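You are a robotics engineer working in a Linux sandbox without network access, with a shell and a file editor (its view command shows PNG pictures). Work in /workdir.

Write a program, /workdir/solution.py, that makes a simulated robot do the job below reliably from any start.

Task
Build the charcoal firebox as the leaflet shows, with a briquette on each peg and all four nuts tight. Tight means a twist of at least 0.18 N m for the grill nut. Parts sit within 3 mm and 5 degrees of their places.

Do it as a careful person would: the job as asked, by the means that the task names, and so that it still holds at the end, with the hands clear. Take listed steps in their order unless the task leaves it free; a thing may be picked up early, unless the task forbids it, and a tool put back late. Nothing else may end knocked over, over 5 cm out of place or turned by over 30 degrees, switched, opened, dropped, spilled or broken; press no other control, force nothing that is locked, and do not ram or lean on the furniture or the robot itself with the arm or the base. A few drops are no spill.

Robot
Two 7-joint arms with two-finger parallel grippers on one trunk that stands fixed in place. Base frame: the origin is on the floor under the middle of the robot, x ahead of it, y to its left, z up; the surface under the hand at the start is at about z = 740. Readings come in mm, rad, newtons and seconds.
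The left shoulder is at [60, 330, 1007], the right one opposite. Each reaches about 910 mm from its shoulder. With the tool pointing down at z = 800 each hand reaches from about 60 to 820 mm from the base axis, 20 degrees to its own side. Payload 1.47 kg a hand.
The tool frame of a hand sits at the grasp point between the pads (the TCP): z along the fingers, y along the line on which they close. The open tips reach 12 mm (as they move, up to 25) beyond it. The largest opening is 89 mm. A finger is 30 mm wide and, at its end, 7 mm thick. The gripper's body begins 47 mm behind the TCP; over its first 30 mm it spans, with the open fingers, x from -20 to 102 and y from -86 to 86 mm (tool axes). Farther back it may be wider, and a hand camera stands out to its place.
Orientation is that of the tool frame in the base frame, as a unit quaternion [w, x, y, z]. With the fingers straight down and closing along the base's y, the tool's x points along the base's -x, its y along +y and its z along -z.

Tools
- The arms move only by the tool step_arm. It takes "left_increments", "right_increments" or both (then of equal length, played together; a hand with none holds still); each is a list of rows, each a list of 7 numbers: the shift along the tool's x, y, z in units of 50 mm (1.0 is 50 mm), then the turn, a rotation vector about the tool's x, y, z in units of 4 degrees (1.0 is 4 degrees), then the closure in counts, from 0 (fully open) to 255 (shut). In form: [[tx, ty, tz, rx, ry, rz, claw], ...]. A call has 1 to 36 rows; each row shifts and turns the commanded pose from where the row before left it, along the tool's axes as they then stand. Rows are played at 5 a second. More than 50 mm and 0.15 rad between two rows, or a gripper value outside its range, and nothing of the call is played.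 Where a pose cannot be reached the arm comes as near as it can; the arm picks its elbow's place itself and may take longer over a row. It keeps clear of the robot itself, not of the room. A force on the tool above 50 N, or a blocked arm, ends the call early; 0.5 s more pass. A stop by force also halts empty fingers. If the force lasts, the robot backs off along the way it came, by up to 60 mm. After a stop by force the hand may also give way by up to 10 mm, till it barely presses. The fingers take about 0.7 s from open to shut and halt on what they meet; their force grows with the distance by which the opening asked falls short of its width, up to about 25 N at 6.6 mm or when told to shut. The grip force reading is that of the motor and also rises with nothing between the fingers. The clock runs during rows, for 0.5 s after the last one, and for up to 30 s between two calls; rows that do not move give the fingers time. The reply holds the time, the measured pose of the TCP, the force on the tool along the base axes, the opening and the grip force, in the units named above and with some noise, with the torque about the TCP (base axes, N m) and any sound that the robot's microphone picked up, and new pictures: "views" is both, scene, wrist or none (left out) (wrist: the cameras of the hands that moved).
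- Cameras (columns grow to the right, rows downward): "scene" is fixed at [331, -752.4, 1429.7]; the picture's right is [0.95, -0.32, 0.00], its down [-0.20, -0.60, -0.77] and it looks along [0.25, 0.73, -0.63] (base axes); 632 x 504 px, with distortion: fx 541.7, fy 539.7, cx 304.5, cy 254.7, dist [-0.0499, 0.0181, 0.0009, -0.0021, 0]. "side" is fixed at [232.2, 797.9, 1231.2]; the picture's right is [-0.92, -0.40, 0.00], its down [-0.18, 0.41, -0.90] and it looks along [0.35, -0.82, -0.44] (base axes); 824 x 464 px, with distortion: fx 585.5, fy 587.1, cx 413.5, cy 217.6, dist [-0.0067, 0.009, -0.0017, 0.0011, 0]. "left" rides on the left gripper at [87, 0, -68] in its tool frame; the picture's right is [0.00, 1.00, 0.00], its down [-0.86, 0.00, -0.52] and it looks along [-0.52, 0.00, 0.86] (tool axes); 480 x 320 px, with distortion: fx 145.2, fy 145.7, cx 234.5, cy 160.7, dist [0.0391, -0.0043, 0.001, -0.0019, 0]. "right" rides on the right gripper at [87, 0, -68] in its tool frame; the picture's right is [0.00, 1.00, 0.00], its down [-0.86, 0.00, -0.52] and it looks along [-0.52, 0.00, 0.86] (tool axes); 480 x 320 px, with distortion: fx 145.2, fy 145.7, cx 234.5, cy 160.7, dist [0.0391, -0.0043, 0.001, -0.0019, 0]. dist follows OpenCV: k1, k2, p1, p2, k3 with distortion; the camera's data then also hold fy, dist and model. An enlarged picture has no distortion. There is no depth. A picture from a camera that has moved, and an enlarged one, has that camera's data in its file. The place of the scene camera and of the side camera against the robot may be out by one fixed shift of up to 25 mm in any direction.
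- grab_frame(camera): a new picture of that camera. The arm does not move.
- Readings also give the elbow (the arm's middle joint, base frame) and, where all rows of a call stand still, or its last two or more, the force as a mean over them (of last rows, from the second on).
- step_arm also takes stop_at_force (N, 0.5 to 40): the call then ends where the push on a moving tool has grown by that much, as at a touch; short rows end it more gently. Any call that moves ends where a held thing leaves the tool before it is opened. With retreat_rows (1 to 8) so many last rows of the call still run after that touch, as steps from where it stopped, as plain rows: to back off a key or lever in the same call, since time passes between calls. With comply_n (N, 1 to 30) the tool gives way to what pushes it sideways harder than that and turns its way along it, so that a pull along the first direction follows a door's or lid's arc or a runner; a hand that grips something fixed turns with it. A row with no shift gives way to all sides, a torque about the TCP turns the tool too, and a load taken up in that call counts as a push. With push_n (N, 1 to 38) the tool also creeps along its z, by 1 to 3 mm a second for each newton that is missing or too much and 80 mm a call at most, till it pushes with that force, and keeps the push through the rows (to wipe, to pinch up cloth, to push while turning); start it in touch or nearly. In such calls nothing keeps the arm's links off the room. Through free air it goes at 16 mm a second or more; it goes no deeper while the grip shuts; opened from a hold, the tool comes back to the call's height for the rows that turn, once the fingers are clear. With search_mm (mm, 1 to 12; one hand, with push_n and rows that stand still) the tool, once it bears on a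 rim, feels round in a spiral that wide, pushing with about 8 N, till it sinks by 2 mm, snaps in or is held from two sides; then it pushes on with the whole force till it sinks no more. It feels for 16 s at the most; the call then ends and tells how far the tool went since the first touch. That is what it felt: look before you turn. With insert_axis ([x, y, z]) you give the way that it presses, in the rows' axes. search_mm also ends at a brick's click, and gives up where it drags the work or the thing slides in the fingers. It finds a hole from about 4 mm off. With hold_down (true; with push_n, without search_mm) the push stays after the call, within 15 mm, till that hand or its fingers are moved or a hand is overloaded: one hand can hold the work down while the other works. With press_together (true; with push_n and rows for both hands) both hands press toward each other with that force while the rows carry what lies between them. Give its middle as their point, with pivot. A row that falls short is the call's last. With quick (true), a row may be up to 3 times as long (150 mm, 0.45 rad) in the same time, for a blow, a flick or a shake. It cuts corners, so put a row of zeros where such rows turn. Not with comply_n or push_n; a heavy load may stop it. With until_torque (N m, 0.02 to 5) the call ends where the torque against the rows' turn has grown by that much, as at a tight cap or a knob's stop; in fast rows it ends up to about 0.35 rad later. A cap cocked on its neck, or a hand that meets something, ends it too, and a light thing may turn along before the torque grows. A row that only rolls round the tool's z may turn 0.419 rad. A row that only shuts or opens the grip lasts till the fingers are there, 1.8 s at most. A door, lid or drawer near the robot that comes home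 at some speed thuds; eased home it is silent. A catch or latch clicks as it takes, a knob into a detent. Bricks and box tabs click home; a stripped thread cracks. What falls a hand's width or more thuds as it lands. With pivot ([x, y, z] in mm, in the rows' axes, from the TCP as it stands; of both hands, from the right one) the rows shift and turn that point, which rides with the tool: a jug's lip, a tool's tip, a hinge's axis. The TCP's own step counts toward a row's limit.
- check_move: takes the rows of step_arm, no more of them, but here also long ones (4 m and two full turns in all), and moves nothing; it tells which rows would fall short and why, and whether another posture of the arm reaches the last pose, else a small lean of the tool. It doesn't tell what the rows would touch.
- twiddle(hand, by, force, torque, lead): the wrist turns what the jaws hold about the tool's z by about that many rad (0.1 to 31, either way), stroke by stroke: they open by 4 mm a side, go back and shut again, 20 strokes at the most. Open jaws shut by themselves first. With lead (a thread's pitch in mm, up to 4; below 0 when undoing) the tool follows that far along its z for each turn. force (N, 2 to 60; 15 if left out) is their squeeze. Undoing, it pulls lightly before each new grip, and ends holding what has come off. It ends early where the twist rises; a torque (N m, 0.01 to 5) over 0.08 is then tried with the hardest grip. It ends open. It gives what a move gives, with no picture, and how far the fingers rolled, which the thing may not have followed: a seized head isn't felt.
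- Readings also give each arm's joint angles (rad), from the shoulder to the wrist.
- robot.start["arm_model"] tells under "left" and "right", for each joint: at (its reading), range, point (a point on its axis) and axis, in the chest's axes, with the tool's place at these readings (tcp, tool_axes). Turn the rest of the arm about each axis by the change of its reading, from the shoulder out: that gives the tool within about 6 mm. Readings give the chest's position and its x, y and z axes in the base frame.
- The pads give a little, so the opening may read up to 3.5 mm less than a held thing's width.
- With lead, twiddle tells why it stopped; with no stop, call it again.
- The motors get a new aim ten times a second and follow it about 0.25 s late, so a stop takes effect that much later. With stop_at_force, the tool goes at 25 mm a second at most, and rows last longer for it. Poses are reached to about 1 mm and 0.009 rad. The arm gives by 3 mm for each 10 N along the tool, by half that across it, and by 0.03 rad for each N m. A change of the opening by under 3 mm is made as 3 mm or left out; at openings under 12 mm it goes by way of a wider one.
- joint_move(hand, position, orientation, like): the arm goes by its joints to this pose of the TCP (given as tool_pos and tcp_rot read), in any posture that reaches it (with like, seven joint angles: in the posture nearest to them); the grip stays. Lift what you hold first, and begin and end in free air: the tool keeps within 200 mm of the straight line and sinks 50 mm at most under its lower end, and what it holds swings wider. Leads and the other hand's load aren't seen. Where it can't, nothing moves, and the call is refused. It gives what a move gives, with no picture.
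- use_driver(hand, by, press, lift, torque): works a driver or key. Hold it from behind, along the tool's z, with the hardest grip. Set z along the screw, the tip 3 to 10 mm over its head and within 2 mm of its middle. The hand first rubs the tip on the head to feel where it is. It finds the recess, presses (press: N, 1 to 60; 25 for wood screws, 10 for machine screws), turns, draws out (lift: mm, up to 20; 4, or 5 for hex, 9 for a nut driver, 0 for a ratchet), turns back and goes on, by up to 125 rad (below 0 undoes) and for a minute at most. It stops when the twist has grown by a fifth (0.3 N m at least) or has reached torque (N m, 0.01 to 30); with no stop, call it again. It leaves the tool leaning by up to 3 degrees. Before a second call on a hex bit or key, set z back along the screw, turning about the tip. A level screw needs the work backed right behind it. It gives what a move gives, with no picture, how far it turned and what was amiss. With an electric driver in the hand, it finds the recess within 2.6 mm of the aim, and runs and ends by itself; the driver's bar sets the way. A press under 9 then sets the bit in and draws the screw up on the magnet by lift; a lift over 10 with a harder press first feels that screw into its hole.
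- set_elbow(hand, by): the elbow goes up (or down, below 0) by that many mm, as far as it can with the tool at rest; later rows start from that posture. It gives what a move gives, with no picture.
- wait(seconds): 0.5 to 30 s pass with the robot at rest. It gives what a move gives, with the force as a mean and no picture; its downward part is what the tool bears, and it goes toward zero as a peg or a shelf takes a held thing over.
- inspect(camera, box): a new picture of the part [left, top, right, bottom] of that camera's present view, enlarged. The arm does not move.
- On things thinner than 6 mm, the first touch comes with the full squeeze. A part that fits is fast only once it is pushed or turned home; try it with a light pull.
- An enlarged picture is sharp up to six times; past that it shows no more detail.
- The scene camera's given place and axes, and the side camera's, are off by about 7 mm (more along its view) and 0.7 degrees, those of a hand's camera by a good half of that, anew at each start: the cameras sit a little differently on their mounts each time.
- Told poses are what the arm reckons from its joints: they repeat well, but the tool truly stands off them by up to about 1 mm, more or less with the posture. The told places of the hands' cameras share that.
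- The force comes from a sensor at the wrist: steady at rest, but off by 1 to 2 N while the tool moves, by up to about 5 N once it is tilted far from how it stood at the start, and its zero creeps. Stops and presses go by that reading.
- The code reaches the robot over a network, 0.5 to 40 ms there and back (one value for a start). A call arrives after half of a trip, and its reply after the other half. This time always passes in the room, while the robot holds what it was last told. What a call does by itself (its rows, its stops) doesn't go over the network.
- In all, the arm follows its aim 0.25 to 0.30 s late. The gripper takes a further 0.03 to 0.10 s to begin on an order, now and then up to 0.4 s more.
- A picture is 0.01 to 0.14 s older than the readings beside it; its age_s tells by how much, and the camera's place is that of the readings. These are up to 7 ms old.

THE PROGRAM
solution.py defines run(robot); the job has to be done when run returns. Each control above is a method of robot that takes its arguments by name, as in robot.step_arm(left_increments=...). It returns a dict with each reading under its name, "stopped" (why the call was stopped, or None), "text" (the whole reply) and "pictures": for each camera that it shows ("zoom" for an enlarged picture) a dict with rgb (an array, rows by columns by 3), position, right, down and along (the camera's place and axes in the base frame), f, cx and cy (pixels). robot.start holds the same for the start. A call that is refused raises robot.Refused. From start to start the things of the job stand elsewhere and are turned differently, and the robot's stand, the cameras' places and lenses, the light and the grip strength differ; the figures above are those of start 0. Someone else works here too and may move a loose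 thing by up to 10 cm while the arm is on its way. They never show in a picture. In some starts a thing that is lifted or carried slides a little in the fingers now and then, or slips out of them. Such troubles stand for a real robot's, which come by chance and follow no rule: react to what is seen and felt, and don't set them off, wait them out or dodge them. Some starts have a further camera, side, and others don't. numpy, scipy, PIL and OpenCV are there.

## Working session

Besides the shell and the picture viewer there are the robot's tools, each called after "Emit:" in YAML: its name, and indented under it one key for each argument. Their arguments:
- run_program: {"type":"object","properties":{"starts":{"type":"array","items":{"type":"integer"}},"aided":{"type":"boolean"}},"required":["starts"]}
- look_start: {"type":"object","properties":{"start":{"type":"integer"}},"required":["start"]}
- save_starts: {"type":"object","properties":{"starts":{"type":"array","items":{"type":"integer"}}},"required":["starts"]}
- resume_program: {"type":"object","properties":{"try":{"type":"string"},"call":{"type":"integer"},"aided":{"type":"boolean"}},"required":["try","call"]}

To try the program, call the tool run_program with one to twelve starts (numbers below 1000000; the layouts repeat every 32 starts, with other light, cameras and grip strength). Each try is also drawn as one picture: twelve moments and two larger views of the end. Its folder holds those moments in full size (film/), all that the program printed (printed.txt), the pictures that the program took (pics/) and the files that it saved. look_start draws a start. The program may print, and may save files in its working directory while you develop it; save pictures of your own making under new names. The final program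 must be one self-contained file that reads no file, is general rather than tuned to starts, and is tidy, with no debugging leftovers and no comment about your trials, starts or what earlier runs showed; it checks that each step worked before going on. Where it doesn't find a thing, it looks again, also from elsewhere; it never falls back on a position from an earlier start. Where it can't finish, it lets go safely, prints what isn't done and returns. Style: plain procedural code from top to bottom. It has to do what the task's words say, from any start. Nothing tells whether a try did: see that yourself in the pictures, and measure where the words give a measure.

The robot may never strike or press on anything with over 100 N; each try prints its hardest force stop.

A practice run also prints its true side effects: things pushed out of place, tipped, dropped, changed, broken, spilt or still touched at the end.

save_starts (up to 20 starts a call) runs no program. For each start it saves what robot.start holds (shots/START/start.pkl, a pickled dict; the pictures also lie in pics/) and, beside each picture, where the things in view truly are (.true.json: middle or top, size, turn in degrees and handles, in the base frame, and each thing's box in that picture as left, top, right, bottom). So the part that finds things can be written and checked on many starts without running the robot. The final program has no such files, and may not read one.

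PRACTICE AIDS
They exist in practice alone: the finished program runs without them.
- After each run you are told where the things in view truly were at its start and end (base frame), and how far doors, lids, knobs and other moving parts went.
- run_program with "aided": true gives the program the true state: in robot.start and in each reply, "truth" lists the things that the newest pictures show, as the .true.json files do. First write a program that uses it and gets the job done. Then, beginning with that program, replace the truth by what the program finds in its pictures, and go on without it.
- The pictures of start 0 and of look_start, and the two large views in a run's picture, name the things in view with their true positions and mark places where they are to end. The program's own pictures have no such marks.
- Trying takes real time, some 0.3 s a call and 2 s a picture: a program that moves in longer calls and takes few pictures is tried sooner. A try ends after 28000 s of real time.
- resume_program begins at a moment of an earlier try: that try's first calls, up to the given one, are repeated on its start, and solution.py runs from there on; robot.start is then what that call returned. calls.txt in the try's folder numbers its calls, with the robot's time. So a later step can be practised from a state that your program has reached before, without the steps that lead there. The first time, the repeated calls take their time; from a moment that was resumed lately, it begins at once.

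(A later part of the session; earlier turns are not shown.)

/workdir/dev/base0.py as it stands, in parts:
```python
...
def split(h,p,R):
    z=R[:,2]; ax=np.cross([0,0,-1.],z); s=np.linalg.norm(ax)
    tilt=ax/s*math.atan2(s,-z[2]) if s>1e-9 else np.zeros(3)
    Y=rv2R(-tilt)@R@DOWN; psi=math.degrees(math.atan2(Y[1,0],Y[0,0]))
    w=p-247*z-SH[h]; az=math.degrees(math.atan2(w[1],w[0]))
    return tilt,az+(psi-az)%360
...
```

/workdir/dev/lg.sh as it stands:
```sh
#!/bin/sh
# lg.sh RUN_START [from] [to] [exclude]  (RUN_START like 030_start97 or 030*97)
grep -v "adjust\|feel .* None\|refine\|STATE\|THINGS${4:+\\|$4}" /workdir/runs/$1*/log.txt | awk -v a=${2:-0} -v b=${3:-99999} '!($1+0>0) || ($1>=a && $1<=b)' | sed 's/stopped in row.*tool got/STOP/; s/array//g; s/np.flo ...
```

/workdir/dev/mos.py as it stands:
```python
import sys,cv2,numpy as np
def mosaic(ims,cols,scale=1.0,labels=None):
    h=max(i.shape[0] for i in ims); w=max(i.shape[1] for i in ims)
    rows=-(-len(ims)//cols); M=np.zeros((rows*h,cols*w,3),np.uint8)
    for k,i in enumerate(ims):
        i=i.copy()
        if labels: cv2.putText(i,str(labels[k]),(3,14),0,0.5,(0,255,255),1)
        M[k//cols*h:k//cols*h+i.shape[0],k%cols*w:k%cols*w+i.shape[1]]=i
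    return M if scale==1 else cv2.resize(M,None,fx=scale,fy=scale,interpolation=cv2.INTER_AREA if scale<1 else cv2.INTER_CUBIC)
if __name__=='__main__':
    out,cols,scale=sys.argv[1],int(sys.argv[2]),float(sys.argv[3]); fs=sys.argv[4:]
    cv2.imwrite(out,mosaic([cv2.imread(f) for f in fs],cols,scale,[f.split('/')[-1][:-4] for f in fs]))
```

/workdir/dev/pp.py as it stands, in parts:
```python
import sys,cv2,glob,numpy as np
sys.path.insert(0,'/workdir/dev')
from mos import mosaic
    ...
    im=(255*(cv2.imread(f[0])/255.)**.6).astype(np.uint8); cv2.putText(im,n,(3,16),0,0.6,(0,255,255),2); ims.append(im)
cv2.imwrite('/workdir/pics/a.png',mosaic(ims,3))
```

Emit:
run_program:
  starts: [120,121,123,124,126,128,129,131]

```text
start 120: the program ran to its end; ended at 867 s after 279 calls; force stops 0; side effects: none; picture: runs/050_start120/film.png
truly, at the start (base frame, mm): cast iron hearth middle [597.0, 59.0, 755.0], turned -82.0 degrees; corner post middle [630.0, 205.0, 810.0], turned -90.0 degrees; corner post middle [692.0, 205.0, 810.0], turned -90.0 degrees; corner post middle [754.0, 205.0, 810.0], turned -90.0 degrees; corner post middle [816.0, 205.0, 810.0], turned -90.0 degrees; side panel middle [722.0, 355.0, 792.0], turned -90.0 degrees; side panel middle [770.0, 355.0, 792.0], turned -90.0 degrees; side panel middle [818.0, 355.0, 792.0], turned -90.0 degrees; front panel middle [671.0, 355.0, 792.0], turned -90.0 degrees; draft slide middle [565.0, 332.0, 752.0], turned -171.0 degrees; ash pan middle [565.0, -98.0, 756.0], turned 12.0 degrees; fire grate middle [586.0, -255.0, 766.0], turned -93.0 degrees; hex briquette middle [576.0, -354.0, 765.0], turned -57.0 degrees; hex briquette middle [643.0, -363.0, 763.0], turned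 -6.0 degrees; hex briquette middle [717.0, -286.0, 768.0], turned 114.0 degrees; hex briquette middle [785.0, -256.0, 768.0], turned -21.0 degrees
truly, at the end (base frame, mm): cast iron hearth middle [538.0, 56.0, 755.0], turned -81.0 degrees; corner post middle [630.0, 205.0, 810.0], turned -90.0 degrees; corner post middle [692.0, 205.0, 810.0], turned -90.0 degrees; corner post middle [754.0, 205.0, 810.0], turned -90.0 degrees; corner post middle [816.0, 205.0, 810.0], turned -90.0 degrees; side panel middle [722.0, 355.0, 792.0], turned -90.0 degrees; side panel middle [770.0, 355.0, 792.0], turned -90.0 degrees; side panel middle [818.0, 355.0, 792.0], turned -90.0 degrees; front panel middle [671.0, 355.0, 792.0], turned -90.0 degrees; draft slide middle [457.0, -18.0, 751.0], turned -168.0 degrees; ash pan middle [565.0, -98.0, 756.0], turned 12.0 degrees; fire grate middle [586.0, -255.0, 766.0], turned -94.0 degrees; hex briquette middle [576.0, -354.0, 765.0], turned -57.0 degrees; hex briquette middle [643.0, -363.0, 763.0], turned -6.0 degrees; hex briquette middle [717.0, -286.0, 768.0], turned 114.0 degrees; hex briquette middle [785.0, -256.0, 768.0], turned -21.0 degrees
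nu:1 nu:FAIL sl:1 sl:2 sl:1 sl:FAIL

start 121: the program ran to its end; ended at 815 s after 298 calls; force stops 0; side effects: none; picture: runs/050_start121/film.png
truly, at the start (base frame, mm): cast iron hearth middle [615.0, 48.0, 755.0], turned -176.0 degrees; corner post middle [580.0, 205.0, 810.0], turned -90.0 degrees; corner post middle [642.0, 205.0, 810.0], turned -90.0 degrees; corner post middle [704.0, 205.0, 810.0], turned -90.0 degrees; corner post middle [766.0, 205.0, 810.0], turned -90.0 degrees; side panel middle [671.0, 355.0, 792.0], turned -90.0 degrees; side panel middle [719.0, 355.0, 792.0], turned -90.0 degrees; side panel middle [767.0, 355.0, 792.0], turned -90.0 degrees; front panel middle [621.0, 355.0, 792.0], turned -90.0 degrees; draft slide middle [465.0, 406.0, 747.0], turned -151.0 degrees; ash pan middle [507.0, -103.0, 756.0], turned -89.0 degrees; fire grate middle [495.0, -271.0, 766.0], turned 180.0 degrees; hex briquette middle [728.0, -260.0, 768.0], turned -23.0 degrees; hex briquette middle [589.0, -273.0, 768.0], turned 23.0 degrees; hex briquette middle [798.0, -370.0, 760.0], turned 94.0 degrees; hex briquette middle [666.0, -305.0, 768.0], turned 12.0 degrees
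truly, at the end (base frame, mm): cast iron hearth middle [544.0, 47.0, 755.0], turned -174.0 degrees; corner post middle [580.0, 205.0, 810.0], turned -90.0 degrees; corner post middle [642.0, 205.0, 810.0], turned -90.0 degrees; corner post middle [704.0, 205.0, 810.0], turned -90.0 degrees; corner post middle [766.0, 205.0, 810.0], turned -90.0 degrees; side panel middle [671.0, 355.0, 792.0], turned -90.0 degrees; side panel middle [719.0, 355.0, 792.0], turned -90.0 degrees; side panel middle [767.0, 355.0, 792.0], turned -90.0 degrees; front panel middle [621.0, 355.0, 792.0], turned -90.0 degrees; draft slide middle [566.0, -26.0, 775.0], turned 86.0 degrees; ash pan middle [507.0, -103.0, 756.0], turned -89.0 degrees; fire grate middle [495.0, -271.0, 766.0], turned 180.0 degrees; hex briquette middle [728.0, -260.0, 768.0], turned -23.0 degrees; hex briquette middle [589.0, -273.0, 768.0], turned 23.0 degrees; hex briquette middle [798.0, -370.0, 760.0], turned 94.0 degrees; hex briquette middle [666.0, -305.0, 768.0], turned 12.0 degrees
nu:1 nu:FAIL sl:2 sl:1 sl:1 sl:1

start 123: the program ran to its end; ended at 780 s after 298 calls; force stops 0; side effects: none; picture: runs/050_start123/film.png
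truly, at the start (base frame, mm): cast iron hearth middle [533.0, -46.0, 755.0], turned 176.0 degrees; corner post middle [580.0, 105.0, 810.0], turned -90.0 degrees; corner post middle [642.0, 105.0, 810.0], turned -90.0 degrees; corner post middle [704.0, 105.0, 810.0], turned -90.0 degrees; corner post middle [766.0, 105.0, 810.0], turned -90.0 degrees; side panel middle [672.0, 255.0, 792.0], turned -90.0 degrees; side panel middle [720.0, 255.0, 792.0], turned -90.0 degrees; side panel middle [768.0, 255.0, 792.0], turned -90.0 degrees; front panel middle [621.0, 255.0, 792.0], turned -90.0 degrees; draft slide middle [566.0, 368.0, 746.0], turned 42.0 degrees; ash pan middle [492.0, -195.0, 756.0], turned 78.0 degrees; fire grate middle [513.0, -322.0, 766.0], turned -94.0 degrees; hex briquette middle [497.0, -477.0, 756.0], turned 161.0 degrees; hex briquette middle [631.0, -463.0, 765.0], turned 125.0 degrees; hex briquette middle [658.0, -414.0, 768.0], turned 11.0 degrees; hex briquette middle [876.0, -415.0, 760.0], turned 113.0 degrees
truly, at the end (base frame, mm): cast iron hearth middle [533.0, -46.0, 755.0], turned 176.0 degrees; corner post middle [580.0, 105.0, 810.0], turned -90.0 degrees; corner post middle [642.0, 105.0, 810.0], turned -90.0 degrees; corner post middle [704.0, 105.0, 810.0], turned -90.0 degrees; corner post middle [766.0, 105.0, 810.0], turned -90.0 degrees; side panel middle [672.0, 255.0, 792.0], turned -90.0 degrees; side panel middle [720.0, 255.0, 792.0], turned -90.0 degrees; side panel middle [768.0, 255.0, 792.0], turned -90.0 degrees; front panel middle [621.0, 255.0, 792.0], turned -90.0 degrees; draft slide middle [482.0, -223.0, 757.0], turned 78.0 degrees; ash pan middle [376.0, 150.0, 748.0], turned 135.0 degrees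; fire grate middle [513.0, -322.0, 766.0], turned -94.0 degrees; hex briquette middle [497.0, -477.0, 756.0], turned 161.0 degrees; hex briquette middle [631.0, -463.0, 765.0], turned 125.0 degrees; hex briquette middle [658.0, -414.0, 768.0], turned 11.0 degrees; hex briquette middle [876.0, -415.0, 760.0], turned 113.0 degrees
nu:1 nu:1 nu:1 nu:1 nu:FAIL sl:2 sl:3

start 124: the program ran to its end; ended at 844 s after 500 calls; force stops 1, the hardest at 69 N; side effects: fb nut2 on the floor; picture: runs/050_start124/film.png
truly, at the start (base frame, mm): cast iron hearth middle [696.0, -2.0, 755.0], turned -88.0 degrees; corner post middle [630.0, 155.0, 810.0], turned -90.0 degrees; corner post middle [692.0, 155.0, 810.0], turned -90.0 degrees; corner post middle [754.0, 155.0, 810.0], turned -90.0 degrees; corner post middle [816.0, 155.0, 810.0], turned -90.0 degrees; side panel middle [722.0, 305.0, 792.0], turned -90.0 degrees; side panel middle [770.0, 305.0, 792.0], turned -90.0 degrees; side panel middle [817.0, 305.0, 792.0], turned -90.0 degrees; front panel middle [671.0, 305.0, 792.0], turned -90.0 degrees; draft slide middle [641.0, 456.0, 744.0], turned -25.0 degrees; ash pan middle [587.0, -155.0, 756.0], turned -90.0 degrees; fire grate middle [529.0, -280.0, 763.0], turned 119.0 degrees; hex briquette middle [652.0, -367.0, 768.0], turned 82.0 degrees; hex briquette middle [868.0, -305.0, 756.0], turned -63.0 degrees; hex briquette middle [772.0, -363.0, 768.0], turned 143.0 degrees; hex briquette middle [747.0, -427.0, 760.0], turned -53.0 degrees
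truly, at the end (base frame, mm): cast iron hearth middle [540.0, -2.0, 755.0], turned -93.0 degrees; corner post middle [630.0, 155.0, 810.0], turned -90.0 degrees; corner post middle [692.0, 155.0, 810.0], turned -90.0 degrees; corner post middle [754.0, 155.0, 810.0], turned -90.0 degrees; corner post middle [816.0, 155.0, 810.0], turned -90.0 degrees; side panel middle [722.0, 305.0, 792.0], turned -90.0 degrees; side panel middle [770.0, 305.0, 792.0], turned -90.0 degrees; side panel middle [818.0, 305.0, 792.0], turned -90.0 degrees; front panel middle [671.0, 305.0, 792.0], turned -90.0 degrees; draft slide middle [399.0, -210.0, 749.0], turned -80.0 degrees; ash pan middle [587.0, -155.0, 756.0], turned -90.0 degrees; fire grate middle [529.0, -280.0, 763.0], turned 119.0 degrees; hex briquette middle [652.0, -367.0, 768.0], turned 82.0 degrees; hex briquette middle [868.0, -305.0, 756.0], turned -63.0 degrees; hex briquette middle [772.0, -363.0, 768.0], turned 143.0 degrees; hex briquette middle [747.0, -427.0, 760.0], turned -53.0 degrees
nu:1 nu:2 nu:4 nu:4 sl:1 sl:1 sl:1

start 126: the program ran to its end; ended at 749 s after 418 calls; force stops 0; side effects: pressed on porch table with the arm or base; picture: runs/050_start126/film.png
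truly, at the start (base frame, mm): cast iron hearth middle [542.0, 74.0, 755.0], turned 169.0 degrees; corner post middle [580.0, 205.0, 810.0], turned -90.0 degrees; corner post middle [642.0, 205.0, 810.0], turned -90.0 degrees; corner post middle [704.0, 205.0, 810.0], turned -90.0 degrees; corner post middle [766.0, 205.0, 810.0], turned -90.0 degrees; side panel middle [671.0, 355.0, 792.0], turned -90.0 degrees; side panel middle [719.0, 355.0, 792.0], turned -90.0 degrees; side panel middle [767.0, 355.0, 792.0], turned -90.0 degrees; front panel middle [621.0, 355.0, 792.0], turned -90.0 degrees; draft slide middle [422.0, 435.0, 744.0], turned -36.0 degrees; ash pan middle [480.0, -95.0, 756.0], turned -91.0 degrees; fire grate middle [533.0, -234.0, 766.0], turned -179.0 degrees; hex briquette middle [490.0, -377.0, 760.0], turned -79.0 degrees; hex briquette middle [580.0, -313.0, 768.0], turned -88.0 degrees; hex briquette middle [693.0, -315.0, 768.0], turned -23.0 degrees; hex briquette middle [755.0, -281.0, 768.0], turned 48.0 degrees
truly, at the end (base frame, mm): cast iron hearth middle [542.0, 74.0, 755.0], turned 169.0 degrees; corner post middle [580.0, 205.0, 810.0], turned -90.0 degrees; corner post middle [642.0, 205.0, 810.0], turned -90.0 degrees; corner post middle [704.0, 205.0, 810.0], turned -90.0 degrees; corner post middle [766.0, 205.0, 810.0], turned -90.0 degrees; side panel middle [673.0, 355.0, 792.0], turned -90.0 degrees; side panel middle [721.0, 355.0, 792.0], turned -90.0 degrees; side panel middle [769.0, 355.0, 792.0], turned -90.0 degrees; front panel middle [621.0, 355.0, 792.0], turned -90.0 degrees; draft slide middle [504.0, 145.0, 772.0], turned -124.0 degrees; ash pan middle [480.0, -95.0, 756.0], turned -91.0 degrees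; fire grate middle [533.0, -234.0, 766.0], turned -179.0 degrees; hex briquette middle [490.0, -377.0, 760.0], turned -79.0 degrees; hex briquette middle [580.0, -313.0, 768.0], turned -88.0 degrees; hex briquette middle [693.0, -315.0, 768.0], turned -23.0 degrees; hex briquette middle [755.0, -281.0, 768.0], turned 48.0 degrees
nu:1 nu:2 nu:1 nu:1 nu:6 sl:1 sl:1 sl:2

start 128: the program ran to its end; ended at 891 s after 473 calls; force stops 2, the hardest at 63 N; side effects: none; picture: runs/050_start128/film.png
truly, at the start (base frame, mm): cast iron hearth middle [638.0, 14.0, 755.0], turned 178.0 degrees; corner post middle [580.0, 155.0, 810.0], turned -90.0 degrees; corner post middle [642.0, 155.0, 810.0], turned -90.0 degrees; corner post middle [704.0, 155.0, 810.0], turned -90.0 degrees; corner post middle [766.0, 155.0, 810.0], turned -90.0 degrees; side panel middle [672.0, 305.0, 792.0], turned -90.0 degrees; side panel middle [720.0, 305.0, 792.0], turned -90.0 degrees; side panel middle [767.0, 305.0, 792.0], turned -90.0 degrees; front panel middle [621.0, 305.0, 792.0], turned -90.0 degrees; draft slide middle [417.0, 290.0, 744.0], turned 28.0 degrees; ash pan middle [501.0, -136.0, 756.0], turned -84.0 degrees; fire grate middle [539.0, -289.0, 766.0], turned -94.0 degrees; hex briquette middle [483.0, -385.0, 768.0], turned 53.0 degrees; hex briquette middle [590.0, -388.0, 768.0], turned -94.0 degrees; hex briquette middle [735.0, -402.0, 768.0], turned 142.0 degrees; hex briquette middle [629.0, -326.0, 768.0], turned 108.0 degrees
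truly, at the end (base frame, mm): cast iron hearth middle [587.0, 17.0, 755.0], turned 179.0 degrees; corner post middle [580.0, 155.0, 810.0], turned -90.0 degrees; corner post middle [642.0, 155.0, 810.0], turned -90.0 degrees; corner post middle [704.0, 155.0, 810.0], turned -90.0 degrees; corner post middle [766.0, 155.0, 810.0], turned -90.0 degrees; side panel middle [672.0, 305.0, 792.0], turned -90.0 degrees; side panel middle [720.0, 305.0, 792.0], turned -90.0 degrees; side panel middle [767.0, 305.0, 792.0], turned -90.0 degrees; front panel middle [621.0, 305.0, 792.0], turned -90.0 degrees; draft slide middle [417.0, 290.0, 744.0], turned 28.0 degrees; ash pan middle [503.0, -136.0, 756.0], turned -86.0 degrees; fire grate middle [539.0, -289.0, 766.0], turned -94.0 degrees; hex briquette middle [483.0, -385.0, 768.0], turned 53.0 degrees; hex briquette middle [590.0, -388.0, 768.0], turned -94.0 degrees; hex briquette middle [735.0, -402.0, 768.0], turned 142.0 degrees; hex briquette middle [629.0, -326.0, 768.0], turned 108.0 degrees
nu:1 nu:1 nu:1 nu:1 nu:3 nu:FAIL

start 129: the program ran to its end; ended at 939 s after 510 calls; force stops 0; side effects: none; picture: runs/050_start129/film.png
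truly, at the start (base frame, mm): cast iron hearth middle [592.0, 101.0, 755.0], turned -100.0 degrees; corner post middle [580.0, 255.0, 810.0], turned -90.0 degrees; corner post middle [642.0, 255.0, 810.0], turned -90.0 degrees; corner post middle [704.0, 255.0, 810.0], turned -90.0 degrees; corner post middle [766.0, 255.0, 810.0], turned -90.0 degrees; side panel middle [672.0, 405.0, 792.0], turned -90.0 degrees; side panel middle [720.0, 405.0, 792.0], turned -90.0 degrees; side panel middle [768.0, 405.0, 792.0], turned -90.0 degrees; front panel middle [621.0, 405.0, 792.0], turned -90.0 degrees; draft slide middle [505.0, 329.0, 752.0], turned 28.0 degrees; ash pan middle [521.0, -54.0, 756.0], turned -90.0 degrees; fire grate middle [521.0, -175.0, 766.0], turned -90.0 degrees; hex briquette middle [555.0, -327.0, 760.0], turned 151.0 degrees; hex briquette middle [714.0, -326.0, 760.0], turned 37.0 degrees; hex briquette middle [783.0, -186.0, 764.0], turned -7.0 degrees; hex briquette middle [803.0, -302.0, 760.0], turned 116.0 degrees
truly, at the end (base frame, mm): cast iron hearth middle [559.0, 105.0, 755.0], turned -100.0 degrees; corner post middle [580.0, 255.0, 810.0], turned -90.0 degrees; corner post middle [642.0, 255.0, 810.0], turned -90.0 degrees; corner post middle [704.0, 255.0, 810.0], turned -90.0 degrees; corner post middle [766.0, 255.0, 810.0], turned -90.0 degrees; side panel middle [672.0, 405.0, 792.0], turned -90.0 degrees; side panel middle [720.0, 405.0, 792.0], turned -90.0 degrees; side panel middle [768.0, 405.0, 792.0], turned -90.0 degrees; front panel middle [621.0, 405.0, 792.0], turned -90.0 degrees; draft slide middle [435.0, -259.0, 753.0], turned 117.0 degrees; ash pan middle [521.0, -54.0, 756.0], turned -90.0 degrees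; fire grate middle [521.0, -175.0, 766.0], turned -90.0 degrees; hex briquette middle [555.0, -327.0, 760.0], turned 151.0 degrees; hex briquette middle [714.0, -326.0, 760.0], turned 37.0 degrees; hex briquette middle [783.0, -185.0, 764.0], turned -7.0 degrees; hex briquette middle [803.0, -302.0, 760.0], turned 116.0 degrees
nu:1 nu:1 nu:1 nu:1 nu:1 nu:1 nu:1 nu:1 nu:1 nu:1 sl:1 sl:1 sl:1 sl:1 sl:1 sl:6

start 131: the program ran to its end; ended at 1378 s after 623 calls; force stops 0; side effects: none; picture: runs/050_start131/film.png
truly, at the start (base frame, mm): cast iron hearth middle [626.0, 120.0, 755.0], turned -83.0 degrees; corner post middle [580.0, 255.0, 810.0], turned -90.0 degrees; corner post middle [642.0, 255.0, 810.0], turned -90.0 degrees; corner post middle [704.0, 255.0, 810.0], turned -90.0 degrees; corner post middle [766.0, 255.0, 810.0], turned -90.0 degrees; side panel middle [671.0, 405.0, 792.0], turned -90.0 degrees; side panel middle [719.0, 405.0, 792.0], turned -90.0 degrees; side panel middle [767.0, 405.0, 792.0], turned -90.0 degrees; front panel middle [621.0, 405.0, 792.0], turned -90.0 degrees; draft slide middle [540.0, 350.0, 752.0], turned -65.0 degrees; ash pan middle [520.0, -41.0, 756.0], turned 173.0 degrees; fire grate middle [476.0, -178.0, 763.0], turned 150.0 degrees; hex briquette middle [576.0, -200.0, 768.0], turned 89.0 degrees; hex briquette middle [653.0, -238.0, 768.0], turned 34.0 degrees; hex briquette middle [699.0, -310.0, 764.0], turned 178.0 degrees; hex briquette middle [735.0, -211.0, 768.0], turned -67.0 degrees
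truly, at the end (base frame, mm): cast iron hearth middle [553.0, 116.0, 755.0], turned -81.0 degrees; corner post middle [580.0, 255.0, 810.0], turned -90.0 degrees; corner post middle [642.0, 255.0, 810.0], turned -90.0 degrees; corner post middle [704.0, 255.0, 810.0], turned -90.0 degrees; corner post middle [766.0, 255.0, 810.0], turned -90.0 degrees; side panel middle [671.0, 405.0, 792.0], turned -90.0 degrees; side panel middle [719.0, 405.0, 792.0], turned -90.0 degrees; side panel middle [767.0, 405.0, 792.0], turned -90.0 degrees; front panel middle [621.0, 405.0, 792.0], turned -90.0 degrees; draft slide middle [375.0, 105.0, 758.0], turned -45.0 degrees; ash pan middle [375.0, 90.0, 748.0], turned 135.0 degrees; fire grate middle [476.0, -178.0, 763.0], turned 150.0 degrees; hex briquette middle [576.0, -200.0, 768.0], turned 89.0 degrees; hex briquette middle [653.0, -238.0, 768.0], turned 34.0 degrees; hex briquette middle [699.0, -310.0, 764.0], turned 178.0 degrees; hex briquette middle [735.0, -211.0, 768.0], turned -67.0 degrees
nu:1 nu:FAIL sl:1 sl:2 sl:1 sl:FAIL
```

```bash
cd /workdir; for s in 120 121; do echo == $s; a=$(grep -n "DROP nut" runs/050_start$s/log.txt | tail -1 | cut -d: -f2 | awk '{print $1}'); N=26 W=170 dev/lg.sh 050_start$s $a 9999 "there\|peck\|room\|STEP\|near\|board\|elbow\|reposture\|way up\|firebox"; done
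```

```text
== 120
 67 130.4 DROP nut [558. 151. 863.]
 67 130.4 PRINT Looking again, as it was dropped.
 68 131.7 TEXT left hand out of reach, approached as far as the arm can: row 1
 74 136.9 look around nut [558.35 151.17 862.73]
 74 136.9 find nut 0.68 0.94 [561.7 194.9 747.7] tilt 0.0 yaw -0.4
 74 136.9 RESULT nut True 1
 78 171.2 refit nut [0.62, 0.62, 0.62, 0.62, 0.62] [-0.5 -0.2 0.4] [561.3 194.8 748.1] tilt 0.8 yaw -1.7
 78 171.2 PRINT Trying again, as no hand gets at the nut.
 83 209.6 TEXT left hand out of reach, approached as far as the arm can: row 1
 85 212.2 refit nut [0.62, 0.62, 0.62, 0.62, 0.62] [-0.1 0.1 -0.1] [561.2 194.8 748.1] tilt 0.2 yaw -2.3
 85 212.2 PRINT Trying again, as no hand gets at the nut.
 88 245.8 TEXT left hand out of reach, approached as far as the arm can: row 1
 90 248.1 refit nut [0.62, 0.62, 0.62, 0.62, 0.62] [ 0.1 -0.2 -0.5] [561.3 194.6 747.6] tilt 0.2 yaw -1.8
 90 248.1 PRINT Trying again, as no hand gets at the nut.
 94 283.2 refit nut [0.63, 0.62, 0.63, 0.62, 0.62] [-0. 0. 0.3] [561.2 194.7 747.9] tilt 0.3 yaw -3.0
 94 283.2 PRINT Trying again, as no hand gets at the nut.
 98 318.7 refit nut [0.62, 0.62, 0.62, 0.62, 0.62] [-0. 0. -0.1] [561.3 194.6 747.8] tilt 0.3 yaw -2.6
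 98 318.7 PRINT Trying again, as no hand gets at the nut.
 110 360.3 look everywhere nut
 110 360.3 refit ash pan [0.72, 0.71, 0.72, 0.71, 0.71] [0.1 0. 0.1] [566.6 -97.2 747.4] tilt 0.8 yaw 11.9
 110 360.3 refit grate [0.75, 0.75, 0.75, 0.75, 0.75] [ 0.2 -0.1 0.6] [ 586.8 -255.3 748.1] tilt 0.3 yaw -3.1
 110 360.3 refit briquette [0.77, 0.77, 0.77, 0.77, 0.77] [ 0. -0. -1.4] [ 785.8 -256. 745.9] tilt 0.0 yaw 39.0
 110 360.3 refit briquette [0.76, 0.73, 0.76, 0.76, 0.76] [-0.1 0. -0.2] [ 717.1 -286. 747. ] tilt 0.4 yaw 53.8
 110 360.3 refit briquette [0.72, 0.72, 0.72, 0.72, 0.72] [-0.2 0. 0. ] [ 642.1 -358.1 743.8] tilt 14.9 yaw -7.0
 110 360.3 refit briquette [0.71, 0.71, 0.71, 0.71, 0.71] [-0.1 0.1 0.5] [ 577.3 -348.4 745.9] tilt 18.2 yaw 1.6
 110 360.3 refit slide [0.73, 0.73, 0.73, 0.73, 0.73] [0.2 0.3 0.1] [569. 306.3 748.6] tilt 65.0 yaw -171.0
== 121
 79 150.6 DROP nut [558. -50. 890.]
 79 150.6 PRINT Looking again, as it was dropped.
 83 159.4 TEXT right hand out of reach, approached as far as the arm can: row 1
 87 162.2 look around nut [558.05 -50.13 890.33]
 87 162.2 find nut 0.74 0.92 [587.4 -37.1 740.1] tilt 0.0 yaw -0.1
 87 162.2 RESULT nut True 1
 88 193.1 TEXT right hand out of reach, approached as far as the arm can: row 1
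 92 197.9 refit nut [0.64, 0.65, 0.64, 0.65, 0.65] [-0. -0.1 0. ] [587.4 -37.2 740.1] tilt 0.0 yaw -0.5
 92 197.9 PRINT Trying again, as no hand gets at the nut.
 96 234.2 refit nut [0.64, 0.63, 0.64, 0.63, 0.64] [-0. -0.3 0.3] [587.5 -37.5 740.3] tilt 0.9 yaw 0.8
 96 234.2 PRINT Trying again, as no hand gets at the nut.
 100 270.7 refit nut [0.62, 0.64, 0.62, 0.64, 0.65] [ 0. 0.1 -0.3] [587.4 -37.4 740. ] tilt 0.0 yaw 0.5
 100 270.7 PRINT Trying again, as no hand gets at the nut.
 104 306.9 refit nut [0.65, 0.65, 0.65, 0.65, 0.65] [ 0.1 0.2 -0. ] [587.6 -37.1 740. ] tilt 0.8 yaw -1.1
 104 306.9 PRINT Trying again, as no hand gets at the nut.
 108 343.2 refit nut [0.64, 0.64, 0.64, 0.64, 0.65] [-0.1 -0.1 0.1] [587.4 -37.3 740.1] tilt 0.0 yaw 0.9
 108 343.2 PRINT Trying again, as no hand gets at the nut.
 109 374.7 TEXT left hand out of reach, approached as far as the arm can: row 1
 121 385.1 look everywhere nut
 121 385.1 refit ash pan [0.59, 0.58, 0.59, 0.59, 0.6] [ 2. -0.3 -0.8] [ 506. -101.6 748.5] tilt 0.9 yaw 0.6
 121 385.1 refit grate [0.69, 0.69, 0.69, 0.69, 0.69] [-0.3 -0.3 0.1] [ 494.2 -270.2 747.6] tilt 0.0 yaw -0.4
 121 385.1 refit briquette [0.69, 0.69, 0.69, 0.68, 0.68] [-0.1 -0.6 -0.1] [ 727. -259.5 747.4] tilt 0.0 yaw 37.9
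 121 385.1 refit briquette [0.68, 0.68, 0.68, 0.68, 0.68] [ 0.2 -0.4 -1.4] [ 797.9 -370.3 738.8] tilt 1.3 yaw 33.4
 121 385.1 refit briquette [0.7, 0.7, 0.7, 0.7, 0.7] [-0.2 -0.5 -0. ] [ 588.2 -272.1 747.4] tilt 0.0 yaw 22.9
 121 385.1 refit briquette [0.67, 0.68, 0.67, 0.67, 0.67] [-0.4 -0.7 -1.5] [ 665.1 -304.5 745.9] tilt 0.0 yaw 11.4
 121 385.1 refit slide [0.76, 0.76, 0.76, 0.76, 0.76] [ 0.1 0.1 -0. ] [478.5 383.9 749.6] tilt 77.1 yaw -150.3
```

```bash
cd /workdir && X="there\|peck\|room\|STEP\|near\|board\|elbow\|reposture\|way up\|firebox\|out of reach\|refit ash\|refit grate\|refit briq\|look around\|was dropped"; for s in 123 128 131; do echo == $s; a=$(grep "DROP nut" runs/050_start$s/log.txt | tail -1 | awk '{print $1}'); N=22 W=150 dev/lg.sh 050_start$s $a 9999 "$X" | sed 's/refit \([a-z]*\) \[.*, \([0-9.]*\)\] /refit \1 \2 /'; done;  for s in 120 131; do echo == $s; a=$(grep "DROP slide" runs/050_start$s/log.txt | tail -1 | awk '{print $1}'); N=8 W=150 dev/lg.sh 050_start$s $a 9999 "$X"; done
```

```text
== 123
 118 198.3 DROP nut [427. 101. 864.]
 124 202.8 find nut 0.66 0.94 [441.3 -33.1 739.8] tilt 0.0 yaw 1.5
 124 202.8 RESULT nut True 1
 129 241.1 refit nut 0.6 [ 0.4 -2.1 0.2] [441.7 -35.2 754. ] tilt 180.0 yaw 47.9
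 129 241.1 PRINT Trying again, as no hand gets at the nut.
 133 275.7 refit nut 0.6 [-0.2 0.1 0.2] [441.5 -35.2 754.2] tilt 179.1 yaw 37.8
 133 275.7 PRINT Trying again, as no hand gets at the nut.
 137 310.3 refit nut 0.6 [ 0. 0.2 -0.2] [441.5 -34.9 754. ] tilt 180.0 yaw 40.2
 137 310.3 PRINT Trying again, as no hand gets at the nut.
 141 345.7 refit nut 0.59 [ 0.1 -0.1 0.1] [441.6 -35. 754.1] tilt 180.0 yaw 29.8
 141 345.7 PRINT Trying again, as no hand gets at the nut.
 145 380.4 refit nut 0.6 [ 0. -0.3 -0.1] [441.6 -35.4 754. ] tilt 180.0 yaw 5.1
 145 380.4 PRINT Trying again, as no hand gets at the nut.
 157 414.9 look everywhere nut
 157 414.9 refit slide 0.72 [0.3 0.1 1.4] [548.1 387.3 741.6] tilt 62.8 yaw 41.5
 157 414.9 refit nut 0.7 [-0.2 1.3 0.6] [441.5 -34.3 754.7] tilt 177.8 yaw -135.6
 162 452.6 refit nut 0.58 [-0. -1.4 0.1] [441.5 -35.5 754.7] tilt 179.2 yaw -78.3
 162 452.6 PRINT Trying again, as no hand gets at the nut.
 167 488.2 refit nut 0.6 [ 0.1 0.3 -1.4] [441.6 -35.2 753.3] tilt 179.2 yaw -81.8
 167 488.2 PRINT Trying again, as no hand gets at the nut.
 172 523.7 refit nut 0.59 [0.1 0.1 0.1] [441.8 -35.1 753.4] tilt 179.2 yaw -82.4
 172 523.7 PRINT Trying again, as no hand gets at the nut.
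== 128
 241 420.2 TEXT hardest press of base, trunk or arm so far: 32 N
 241 420.2 DROP nut [562. -23. 904.]
 242 422.4 TEXT hardest press of base, trunk or arm so far: 32 N
 244 423.8 TEXT hardest press of base, trunk or arm so far: 32 N
 246 425.2 TEXT hardest press of base, trunk or arm so far: 32 N
 247 425.2 find nut 0.73 0.87 [557.6 14.3 765.8] tilt 0.0 yaw 0.2
 247 425.2 RESULT nut True 3
 248 431.9 TEXT hardest press of base, trunk or arm so far: 32 N
 250 434.3 TEXT hardest press of base, trunk or arm so far: 32 N
 251 434.3 refit nut 0.59 [-0.1 0.5 0.3] [557.5 14.8 780.1] tilt 179.7 yaw -24.1
 251 434.3 plan nut right 140.3 37.5 [548.6 12.7 795.7] tilt 44.7 yaw -167.0 table [405. 22.6 774.1] tilt 45.0 yaw -90.0
 252 440.2 TEXT hardest press of base, trunk or arm so far: 32 N
 253 441.8 TEXT hardest press of base, trunk or arm so far: 32 N
 254 443.3 TEXT hardest press of base, trunk or arm so far: 32 N
 255 443.3 last look 0.49 [0.3 0.2]
 256 444.5 TEXT hardest press of base, trunk or arm so far: 32 N
 257 446.4 TEXT hardest press of base, trunk or arm so far: 32 N
 258 447.6 TEXT hardest press of base, trunk or arm so far: 32 N
 259 449.0 TEXT hardest press of base, trunk or arm so far: 32 N
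 259 449.0 shut 25.2 25.5
 260 451.2 TEXT hardest press of base, trunk or arm so far: 32 N
 261 452.1 TEXT hardest press of base, trunk or arm so far: 32 N
== 131
 100 176.0 DROP nut [551. 172. 861.]
 107 181.6 find nut 0.73 0.83 [540.4 201.3 739.9] tilt 0.0 yaw -0.5
 107 181.6 RESULT nut True 1
 111 216.4 refit nut 0.42 [-0.3 -0.1 0. ] [540. 201.3 753.9] tilt 179.0 yaw -76.3
 111 216.4 PRINT Trying again, as no hand gets at the nut.
 115 253.0 refit nut 0.44 [ 0. -0.1 0. ] [540. 201.1 753.9] tilt 179.0 yaw -75.8
 115 253.0 PRINT Trying again, as no hand gets at the nut.
 121 291.8 refit nut 0.49 [ 0.1 0.1 -0.1] [540.2 201.2 753.9] tilt 179.0 yaw -75.3
 121 291.8 PRINT Trying again, as no hand gets at the nut.
 128 335.0 refit nut 0.5 [-0.1 0.3 0.1] [540.1 201.5 753.9] tilt 179.0 yaw -74.0
 128 335.0 PRINT Trying again, as no hand gets at the nut.
 135 377.3 refit nut 0.42 [0.4 0.1 0. ] [540.4 201.6 753.9] tilt 179.0 yaw -75.2
 135 377.3 PRINT Trying again, as no hand gets at the nut.
 148 412.9 look everywhere nut
 148 412.9 refit slide 0.72 [-0.2 0. 0. ] [563.6 360.8 748.3] tilt 65.0 yaw -64.7
 148 412.9 refit nut 0.59 [-0.1 -0. -0.3] [540.3 201.1 753.7] tilt 176.3 yaw 129.2
 152 448.1 refit nut 0.45 [-0.3 -0.1 0.3] [540.1 201.4 754. ] tilt 179.1 yaw -45.1
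 152 448.1 PRINT Trying again, as no hand gets at the nut.
 158 488.5 refit nut 0.42 [ 0. -0.1 0. ] [540.1 201.3 754. ] tilt 179.1 yaw -44.8
 158 488.5 PRINT Trying again, as no hand gets at the nut.
 164 527.2 refit nut 0.42 [ 0. -0. -0.1] [540.2 201.2 753.9] tilt 179.1 yaw -66.4
 164 527.2 PRINT Trying again, as no hand gets at the nut.
== 120
 220 673.1 DROP slide [451. 21. 830.]
 230 690.0 find slide 0.67 0.98 [457.6 -42.5 759.3] tilt 84.2 yaw 170.3
 230 690.0 RESULT slide True 1
 234 701.0 refit slide [0.57, 0.41, 0.43, 0.34, 0.3] [ 2. -1.6 -4. ] [459.1 -44. 756. ] tilt 86.3 yaw 166.4
 234 701.0 PRINT Trying again, as no hand gets at the slide.
 241 725.0 refit slide [0.76, 0.72, 0.76, 0.72, 0.3] [0.7 0.9 0.3] [459.6 -43.1 756.2] tilt 86.3 yaw 165.4
 241 725.0 PRINT Trying again, as no hand gets at the slide.
 245 744.1 refit slide [0.76, 0.76, 0.76, 0.76, 0.35] [-0. -0.2 -0. ] [459.5 -43.3 756.2] tilt 86.3 yaw 165.3
== 131
 258 717.5 DROP slide [494. -14. 824.]
 267 729.1 find slide 0.42 0.75 [470.2 -46.6 767.5] tilt 89.7 yaw 145.3
 267 729.1 find slide 0.78 0.92 [514.5 -15.8 760. ] tilt 85.2 yaw -42.7
 267 729.1 RESULT slide True 1
 271 753.4 refit slide [0.64, 0.63, 0.57, 0.54, 0.36] [-0.4 0.1 -2.1] [514. -15.6 757.7] tilt 84.7 yaw -42.0
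 277 774.8 plan ash pan right 1.7 16.0 [563.3 -45.9 777.5] tilt 0.1 yaw -96.6 table [406.1 58.9 770.4] tilt 0.0 yaw -135.0
 281 779.5 last look 0.64 [1.3 0.1]
 285 785.1 shut 2.3 2
```

```bash
cd /workdir && grep -H "STOPPED" runs/050_*/log.txt | cut -c10-200 | sed 's/log.txt//'; grep -H -c Traceback runs/050_*/log.txt | tr '\n' ' '; grep -h PRINT runs/050_*/log.txt | cut -d' ' -f3- | sed 's/^.*PRINT//' | sort | uniq -c
```

```text
start124/: 154  270.4 STOPPED step_arm stopped in row 18 (right hand): the force on the tool passed its limit at 69 N (the readings are from after the stop); the commanded pose is now 
start124/: 203  345.8 STOPPED step_arm stopped in row 9 (left hand): the held thing left the tool; the commanded pose is now the measured one
start124/: 326  530.3 STOPPED step_arm stopped in row 1 (left hand): the held thing left the tool; the commanded pose is now the measured one
start124/: 455  767.0 STOPPED step_arm stopped in row 23 (left hand): the arm was blocked; the commanded pose is now the measured one
start126/: 180  303.7 STOPPED step_arm stopped in row 17 (left hand): the arm was blocked (forearm on something outside); the commanded pose is now the measured one
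start126/: 203  355.5 STOPPED step_arm stopped in row 18 (left hand): the arm was blocked (forearm on something outside); the commanded pose is now the measured one
start126/: 226  398.5 STOPPED step_arm stopped in row 18 (left hand): the arm was blocked (forearm on something outside); the commanded pose is now the measured one
start128/: 197  338.6 STOPPED step_arm stopped in row 27 (right hand): the arm was blocked (hand on something outside); the commanded pose is now the measured one
start128/: 294  525.0 STOPPED step_arm stopped in row 18 (right hand): the force on the tool passed its limit at 54 N (the readings are from after the stop); the commanded pose is now 
start128/: 372  692.5 STOPPED step_arm stopped in row 18 (right hand): the force on the tool passed its limit at 63 N (the readings are from after the stop); the commanded pose is now 
start129/: 229  377.3 STOPPED step_arm stopped in row 7 (left hand): the held thing left the tool; the commanded pose is now the measured one
start131/: 232  669.0 STOPPED step_arm stopped in row 9 (left hand): the held thing left the tool; the commanded pose is now the measured one
runs/050_start120/log.txt:0 runs/050_start121/log.txt:0 runs/050_start123/log.txt:0 runs/050_start124/log.txt:0 runs/050_start126/log.txt:0 runs/050_start128/log.txt:0 runs/050_start129/log.txt:0 runs/050_start131/log.txt:0      52  Looking again, as it was dropped.
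      3  Looking again, as the nut is not where it was.
      3  Looking again, as the nut slipped out of the fingers.
      1  Looking again, as the slide is not under the hand.
      1  Looking again, as the slide is not where it was.
      1  Looking again, as the slide slipped out of the fingers.
      1  Trying again, as a hand was stopped on its way (stopped in row 23 (left hand): the arm was blocked; the commanded pose is now the measured one).
      1  Trying again, as a hand was stopped on its way (stopped in row 27 (right hand): the arm was blocked (hand on something outside); the commanded pose is now the measured one).
     32  Trying again, as no hand gets at the nut.
     13  Trying again, as no hand gets at the slide.
      2  Trying again, as the left hand fell short of its goal.
      1  Trying again, as the nut sits badly in the fingers.
      3  Trying again, as the right hand fell short of its goal.
```

```bash
cd /workdir && X="there\|peck\|room\|STEP\|near\|board\|way up\|firebox\|refit\|look around\|was dropped\|hardest press\|find \|last look"; N=18 W=215 dev/lg.sh 050_start124 125 165 "$X"; echo; N=9 W=215 dev/lg.sh 050_start124 440 462 "$X"; echo == 126;  N=16 W=215 dev/lg.sh 050_start126 160 192 "$X"; echo == 128; N=14 W=215 dev/lg.sh 050_start128 178 205 "$X"; echo; N=12 W=215 dev/lg.sh 050_start128 272 300 "$X"
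```

```text
 127 221.8 DROP nut [477. -35. 829.]
 133 227.9 RESULT nut True 2
 137 238.7 plan nut right 139.7 37.5 [463.3 -27.3 795.7] tilt 45.0 yaw -149.5 table [375. 22.6 774.1] tilt 45.0 yaw -90.0
 145 252.7 shut 25.2 25.5
 148 255.8 grip [ 0.7 -0.1 -1. ] [ 0. -0.2 0.1] 0.54
 150 260.6 reposture right [-2.402, 1.166, 2.299, 2.374, -0.77, 1.714, 0.194]
 153 265.6 grip [-18.4 -0.2 22.5] [ 0. -169.2 0. ] 0.55
 154 270.4 STOPPED step_arm stopped in row 18 (right hand): the force on the tool passed its limit at 69 N (the readings are from after the stop); the commanded pose is now the measured one
 154 270.4 feel right stopped in row 18 (right hand): the force on the tool passed its limit at 69 N (the readings are from after the stop); the commanded pose is now the measured one [ 3.9 13.9 13.5] [-0.1 -0.7 -0.
 157 273.7 TEXT right hand out of reach, approached as far as the arm can: row 1
 157 273.7 elbow right [-2.426, -0.475, 2.681, 2.525, 1.883, 1.602, -2.915]
 159 282.9 reposture right [-0.129, -0.642, -0.393, 2.438, -0.237, 1.316, -0.393]
 164 292.1 plan nut left 141.8 37.5 [373.2 18.9 769.4] tilt 45.1 yaw 134.9 table [375. -22.6 774.1] tilt 45.0 yaw 90.0

 441 734.3 plan slide left 29.4 78.0 [399.1 588.6 767.9] tilt 29.8 yaw -146.0 hearth [484.5 0.7 819.8] tilt 35.0 yaw 177.4
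 444 745.6 reposture left [-0.122, -0.646, -0.394, 2.438, -0.241, 1.316, -0.382]
 451 755.3 shut 63.9 64
 454 758.8 grip [-0.3 0.5 -0. ] [-0.3 0.4 0.1] 0.67
 454 758.8 READY slide [433.1 610. 790.9] tilt 65.2 yaw -56.1
 455 767.0 STOPPED step_arm stopped in row 23 (left hand): the arm was blocked; the commanded pose is now the measured one
 455 767.0 PRINT Trying again, as a hand was stopped on its way (stopped in row 23 (left hand): the arm was blocked; the commanded pose is now the measured one).
 456 767.0 grip [-0.1 -0.1 0.1] [-0. 0.1 -0. ] 0.7
 458 769.3 reposture left [-1.611, -0.094, 0.916, 1.981, -3.056, -1.222, 2.414]
== 126
 163 264.3 plan nut left 142.8 37.5 [419.3 99. 769.4] tilt 45.5 yaw 142.0 table [345. -22.6 774.1] tilt 45.0 yaw 90.0
 166 279.4 reposture left [-0.127, -0.641, -0.394, 2.436, -0.236, 1.316, -0.393]
 173 289.4 shut 25.6 25.5
 176 292.4 grip [ 0.4 -0.2 -0.5] [-0.1 -0.1 -0. ] 0.53
 179 297.8 grip [-23.3 -0.2 15.6] [ 0.1 171.4 -0.1] 0.51
 180 303.7 STOPPED step_arm stopped in row 17 (left hand): the arm was blocked (forearm on something outside); the commanded pose is now the measured one
 180 303.7 feel left stopped in row 17 (left hand): the arm was blocked (forearm on something outside); the commanded pose is now the measured one [ -0.2 -17.8 19. ] [-0.2 -0.8 -0.9]
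 186 317.5 reposture left [-0.115, -0.644, -0.401, 2.438, -0.244, 1.316, -0.377]
 188 320.4 plan nut left 140.0 37.5 [343. -6.8 769.5] tilt 45.0 yaw 130.6 table [345. -22.6 774.1] tilt 45.0 yaw 90.0
== 128
 179 298.0 RESULT nut True 1
 183 303.9 plan nut right 140.3 37.5 [413.7 -89.7 769.6] tilt 46.0 yaw -155.3 table [405. 22.6 774.1] tilt 45.0 yaw -90.0
 186 318.7 reposture right [-0.134, -0.642, -0.389, 2.438, -0.232, 1.314, -0.394]
 193 328.9 shut 25.9 25.5
 196 332.0 grip [-19.9 -0.3 19.4] [ -0. -174.2 0. ] 0.52
 197 338.6 STOPPED step_arm stopped in row 27 (right hand): the arm was blocked (hand on something outside); the commanded pose is now the measured one
 197 338.6 PRINT Trying again, as a hand was stopped on its way (stopped in row 27 (right hand): the arm was blocked (hand on something outside); the commanded pose is now the measured one).
 199 341.0 grip [-17.3 -0.4 19.9] [136.6 -0.1 116.7] 0.55
 201 348.4 reposture right [-0.131, -0.641, -0.389, 2.438, -0.236, 1.318, -0.384]
 204 353.5 grip [-0.1 -0.2 0.1] [-0.1 -0.4 0. ] 0.41

 274 481.8 reposture right [-0.126, -0.644, -0.396, 2.44, -0.239, 1.314, -0.389]
 276 484.9 plan nut right 139.7 37.5 [395.9 16.1 769.7] tilt 45.6 yaw -135.8 table [405. 22.6 774.1] tilt 45.0 yaw -90.0
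 279 499.9 reposture right [-0.127, -0.642, -0.387, 2.438, -0.241, 1.318, -0.384]
 280 503.3 off goal right [395.8 16.3 834.7] tilt 45.6 yaw -135.8 [397.5 16.3 837.8] tilt 46.1 yaw -136.1 [1.564, 0.339, -0.831, 2.726, -0.279, -0.658, 0.4]
 287 511.6 shut 25.9 25.5
 290 514.7 grip [ 1. 0.2 -0.6] [ 0.1 -0.3 -0. ] 0.49
 293 520.2 grip [-22.5 -0.5 15. ] [ 0. 168.8 -0. ] 0.55
 294 525.0 STOPPED step_arm stopped in row 18 (right hand): the force on the tool passed its limit at 54 N (the readings are from after the stop); the commanded pose is now the measured one
 294 525.0 feel right stopped in row 18 (right hand): the force on the tool passed its limit at 54 N (the readings are from after the stop); the commanded pose is now the measured one [ 1.2 16.7 17.4] [ 0.3 -0.2 -0.
 298 532.8 reposture right [-0.124, -0.642, -0.394, 2.438, -0.241, 1.314, -0.386]
```

```bash
cd /workdir; for x in 124:148 124:153 126:176 126:179 128:196 128:290 128:293; do grep -E "^ *${x#*:} .*(way up|refine)" runs/050_start${x%:*}/log.txt | cut -c1-110; done; cat > dev/vv.py <<'E'
import cv2,glob,numpy as np,sys
sys.path.insert(0,'/workdir/dev')
from mos import mosaic
ims=[]
for a in sys.argv[2:]:
    run,n=a.split(':')
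    for f in sorted(glob.glob('/workdir/runs/%s/v%04d_*.jpg'%(run,int(n)))):
        im=cv2.imread(f)
        for k in range(im.shape[1]//480):
            t=im[:,480*k:480*k+480].copy(); cv2.putText(t,run[-3:]+' '+f.split('/')[-1][:-4],(3,18),0,.65,(0,255,255),2); ims.append(cv2.resize(t,None,fx=float(sys.argv[1]),fy=float(sys.argv[1]),interpolation=cv2.INTER_AREA))
cv2.imwrite('/workdir/pics/a.png',mosaic(ims,int(1300/480/float(sys.argv[1]))))
E
python dev/vv.py 0.66 050_start124:148 050_start124:153 050_start126:176 050_start126:179 050_start128:196 050_start128:290 050_start128:293; grep -E "DROP|RESULT|PRINT" runs/050_start124/log.txt | cut -c1-90 | head -24
```

```text
 148  255.8 refine nut [(0.54, 0.0), (0.56, 19.2), (0.55, 17.3), (0.54, 16.8)]
 148  255.8 way up 180 29.62 17.97 0.54 0.58
 153  265.6 refine nut [(0.2, 0.0), (0.55, 21.9), (0.48, 20.7), (0.51, 19.9)]
 153  265.6 way up 79 21.05 19.15 0.57 0.45
 176  292.4 refine nut [(0.53, 0.0), (0.48, 19.5), (0.42, 19.6), (0.52, 20.4)]
 176  292.4 way up 179 29.51 14.56 0.53 0.52
 179  297.8 refine nut [(0.44, 0.0), (0.49, 19.4), (0.47, 18.9), (0.51, 18.7)]
 179  297.8 way up 99 16.6 15.66 0.52 0.43
 196  332.0 refine nut [(0.48, 0.0), (0.45, 19.8), (0.52, 18.6), (0.41, 18.3)]
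 196  332.0 way up 7 16.82 16.96 0.52 0.45
 290  514.7 refine nut [(0.49, 0.0), (0.45, 19.7), (0.49, 20.3), (0.38, 19.9)]
 290  514.7 way up 179 24.41 13.72 0.49 0.5
 293  520.2 refine nut [(0.41, 0.0), (0.55, 19.1), (0.54, 21.0), (0.52, 20.5)]
 293  520.2 way up 101 22.26 15.81 0.58 0.43
  78  144.7 DROP nut [584. 284. 906.]
  78  144.7 PRINT Looking again, as it was dropped.
  84  150.6 RESULT nut True 1
 127  221.8 DROP nut [477. -35. 829.]
 127  221.8 PRINT Looking again, as it was dropped.
 133  227.9 RESULT nut True 2
 185  323.6 PRINT Trying again, as the left hand fell short of its goal.
 196  336.1 PRINT Trying again, as the left hand fell short of its goal.
 204  347.3 PRINT Looking again, as the nut slipped out of the fingers.
 255  426.5 DROP nut [ 393. -198.  904.]
 255  426.5 PRINT Looking again, as it was dropped.
 261  432.3 RESULT nut True 4
 286  471.3 PRINT Trying again, as the right hand fell short of its goal.
 297  482.5 PRINT Trying again, as the right hand fell short of its goal.
 324  528.8 PRINT Trying again, as the nut sits badly in the fingers.
 327  531.8 PRINT Looking again, as the nut slipped out of the fingers.
 379  619.8 DROP nut [465.   2. 828.]
 379  619.8 PRINT Looking again, as it was dropped.
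 410  664.8 RESULT nut True 4
 430  715.9 DROP slide [455. 466. 886.]
 430  715.9 PRINT Looking again, as it was dropped.
 437  723.5 RESULT slide True 1
 455  767.0 PRINT Trying again, as a hand was stopped on its way (stopped in row 23 (left 
 468  781.9 RESULT slide True 1
```

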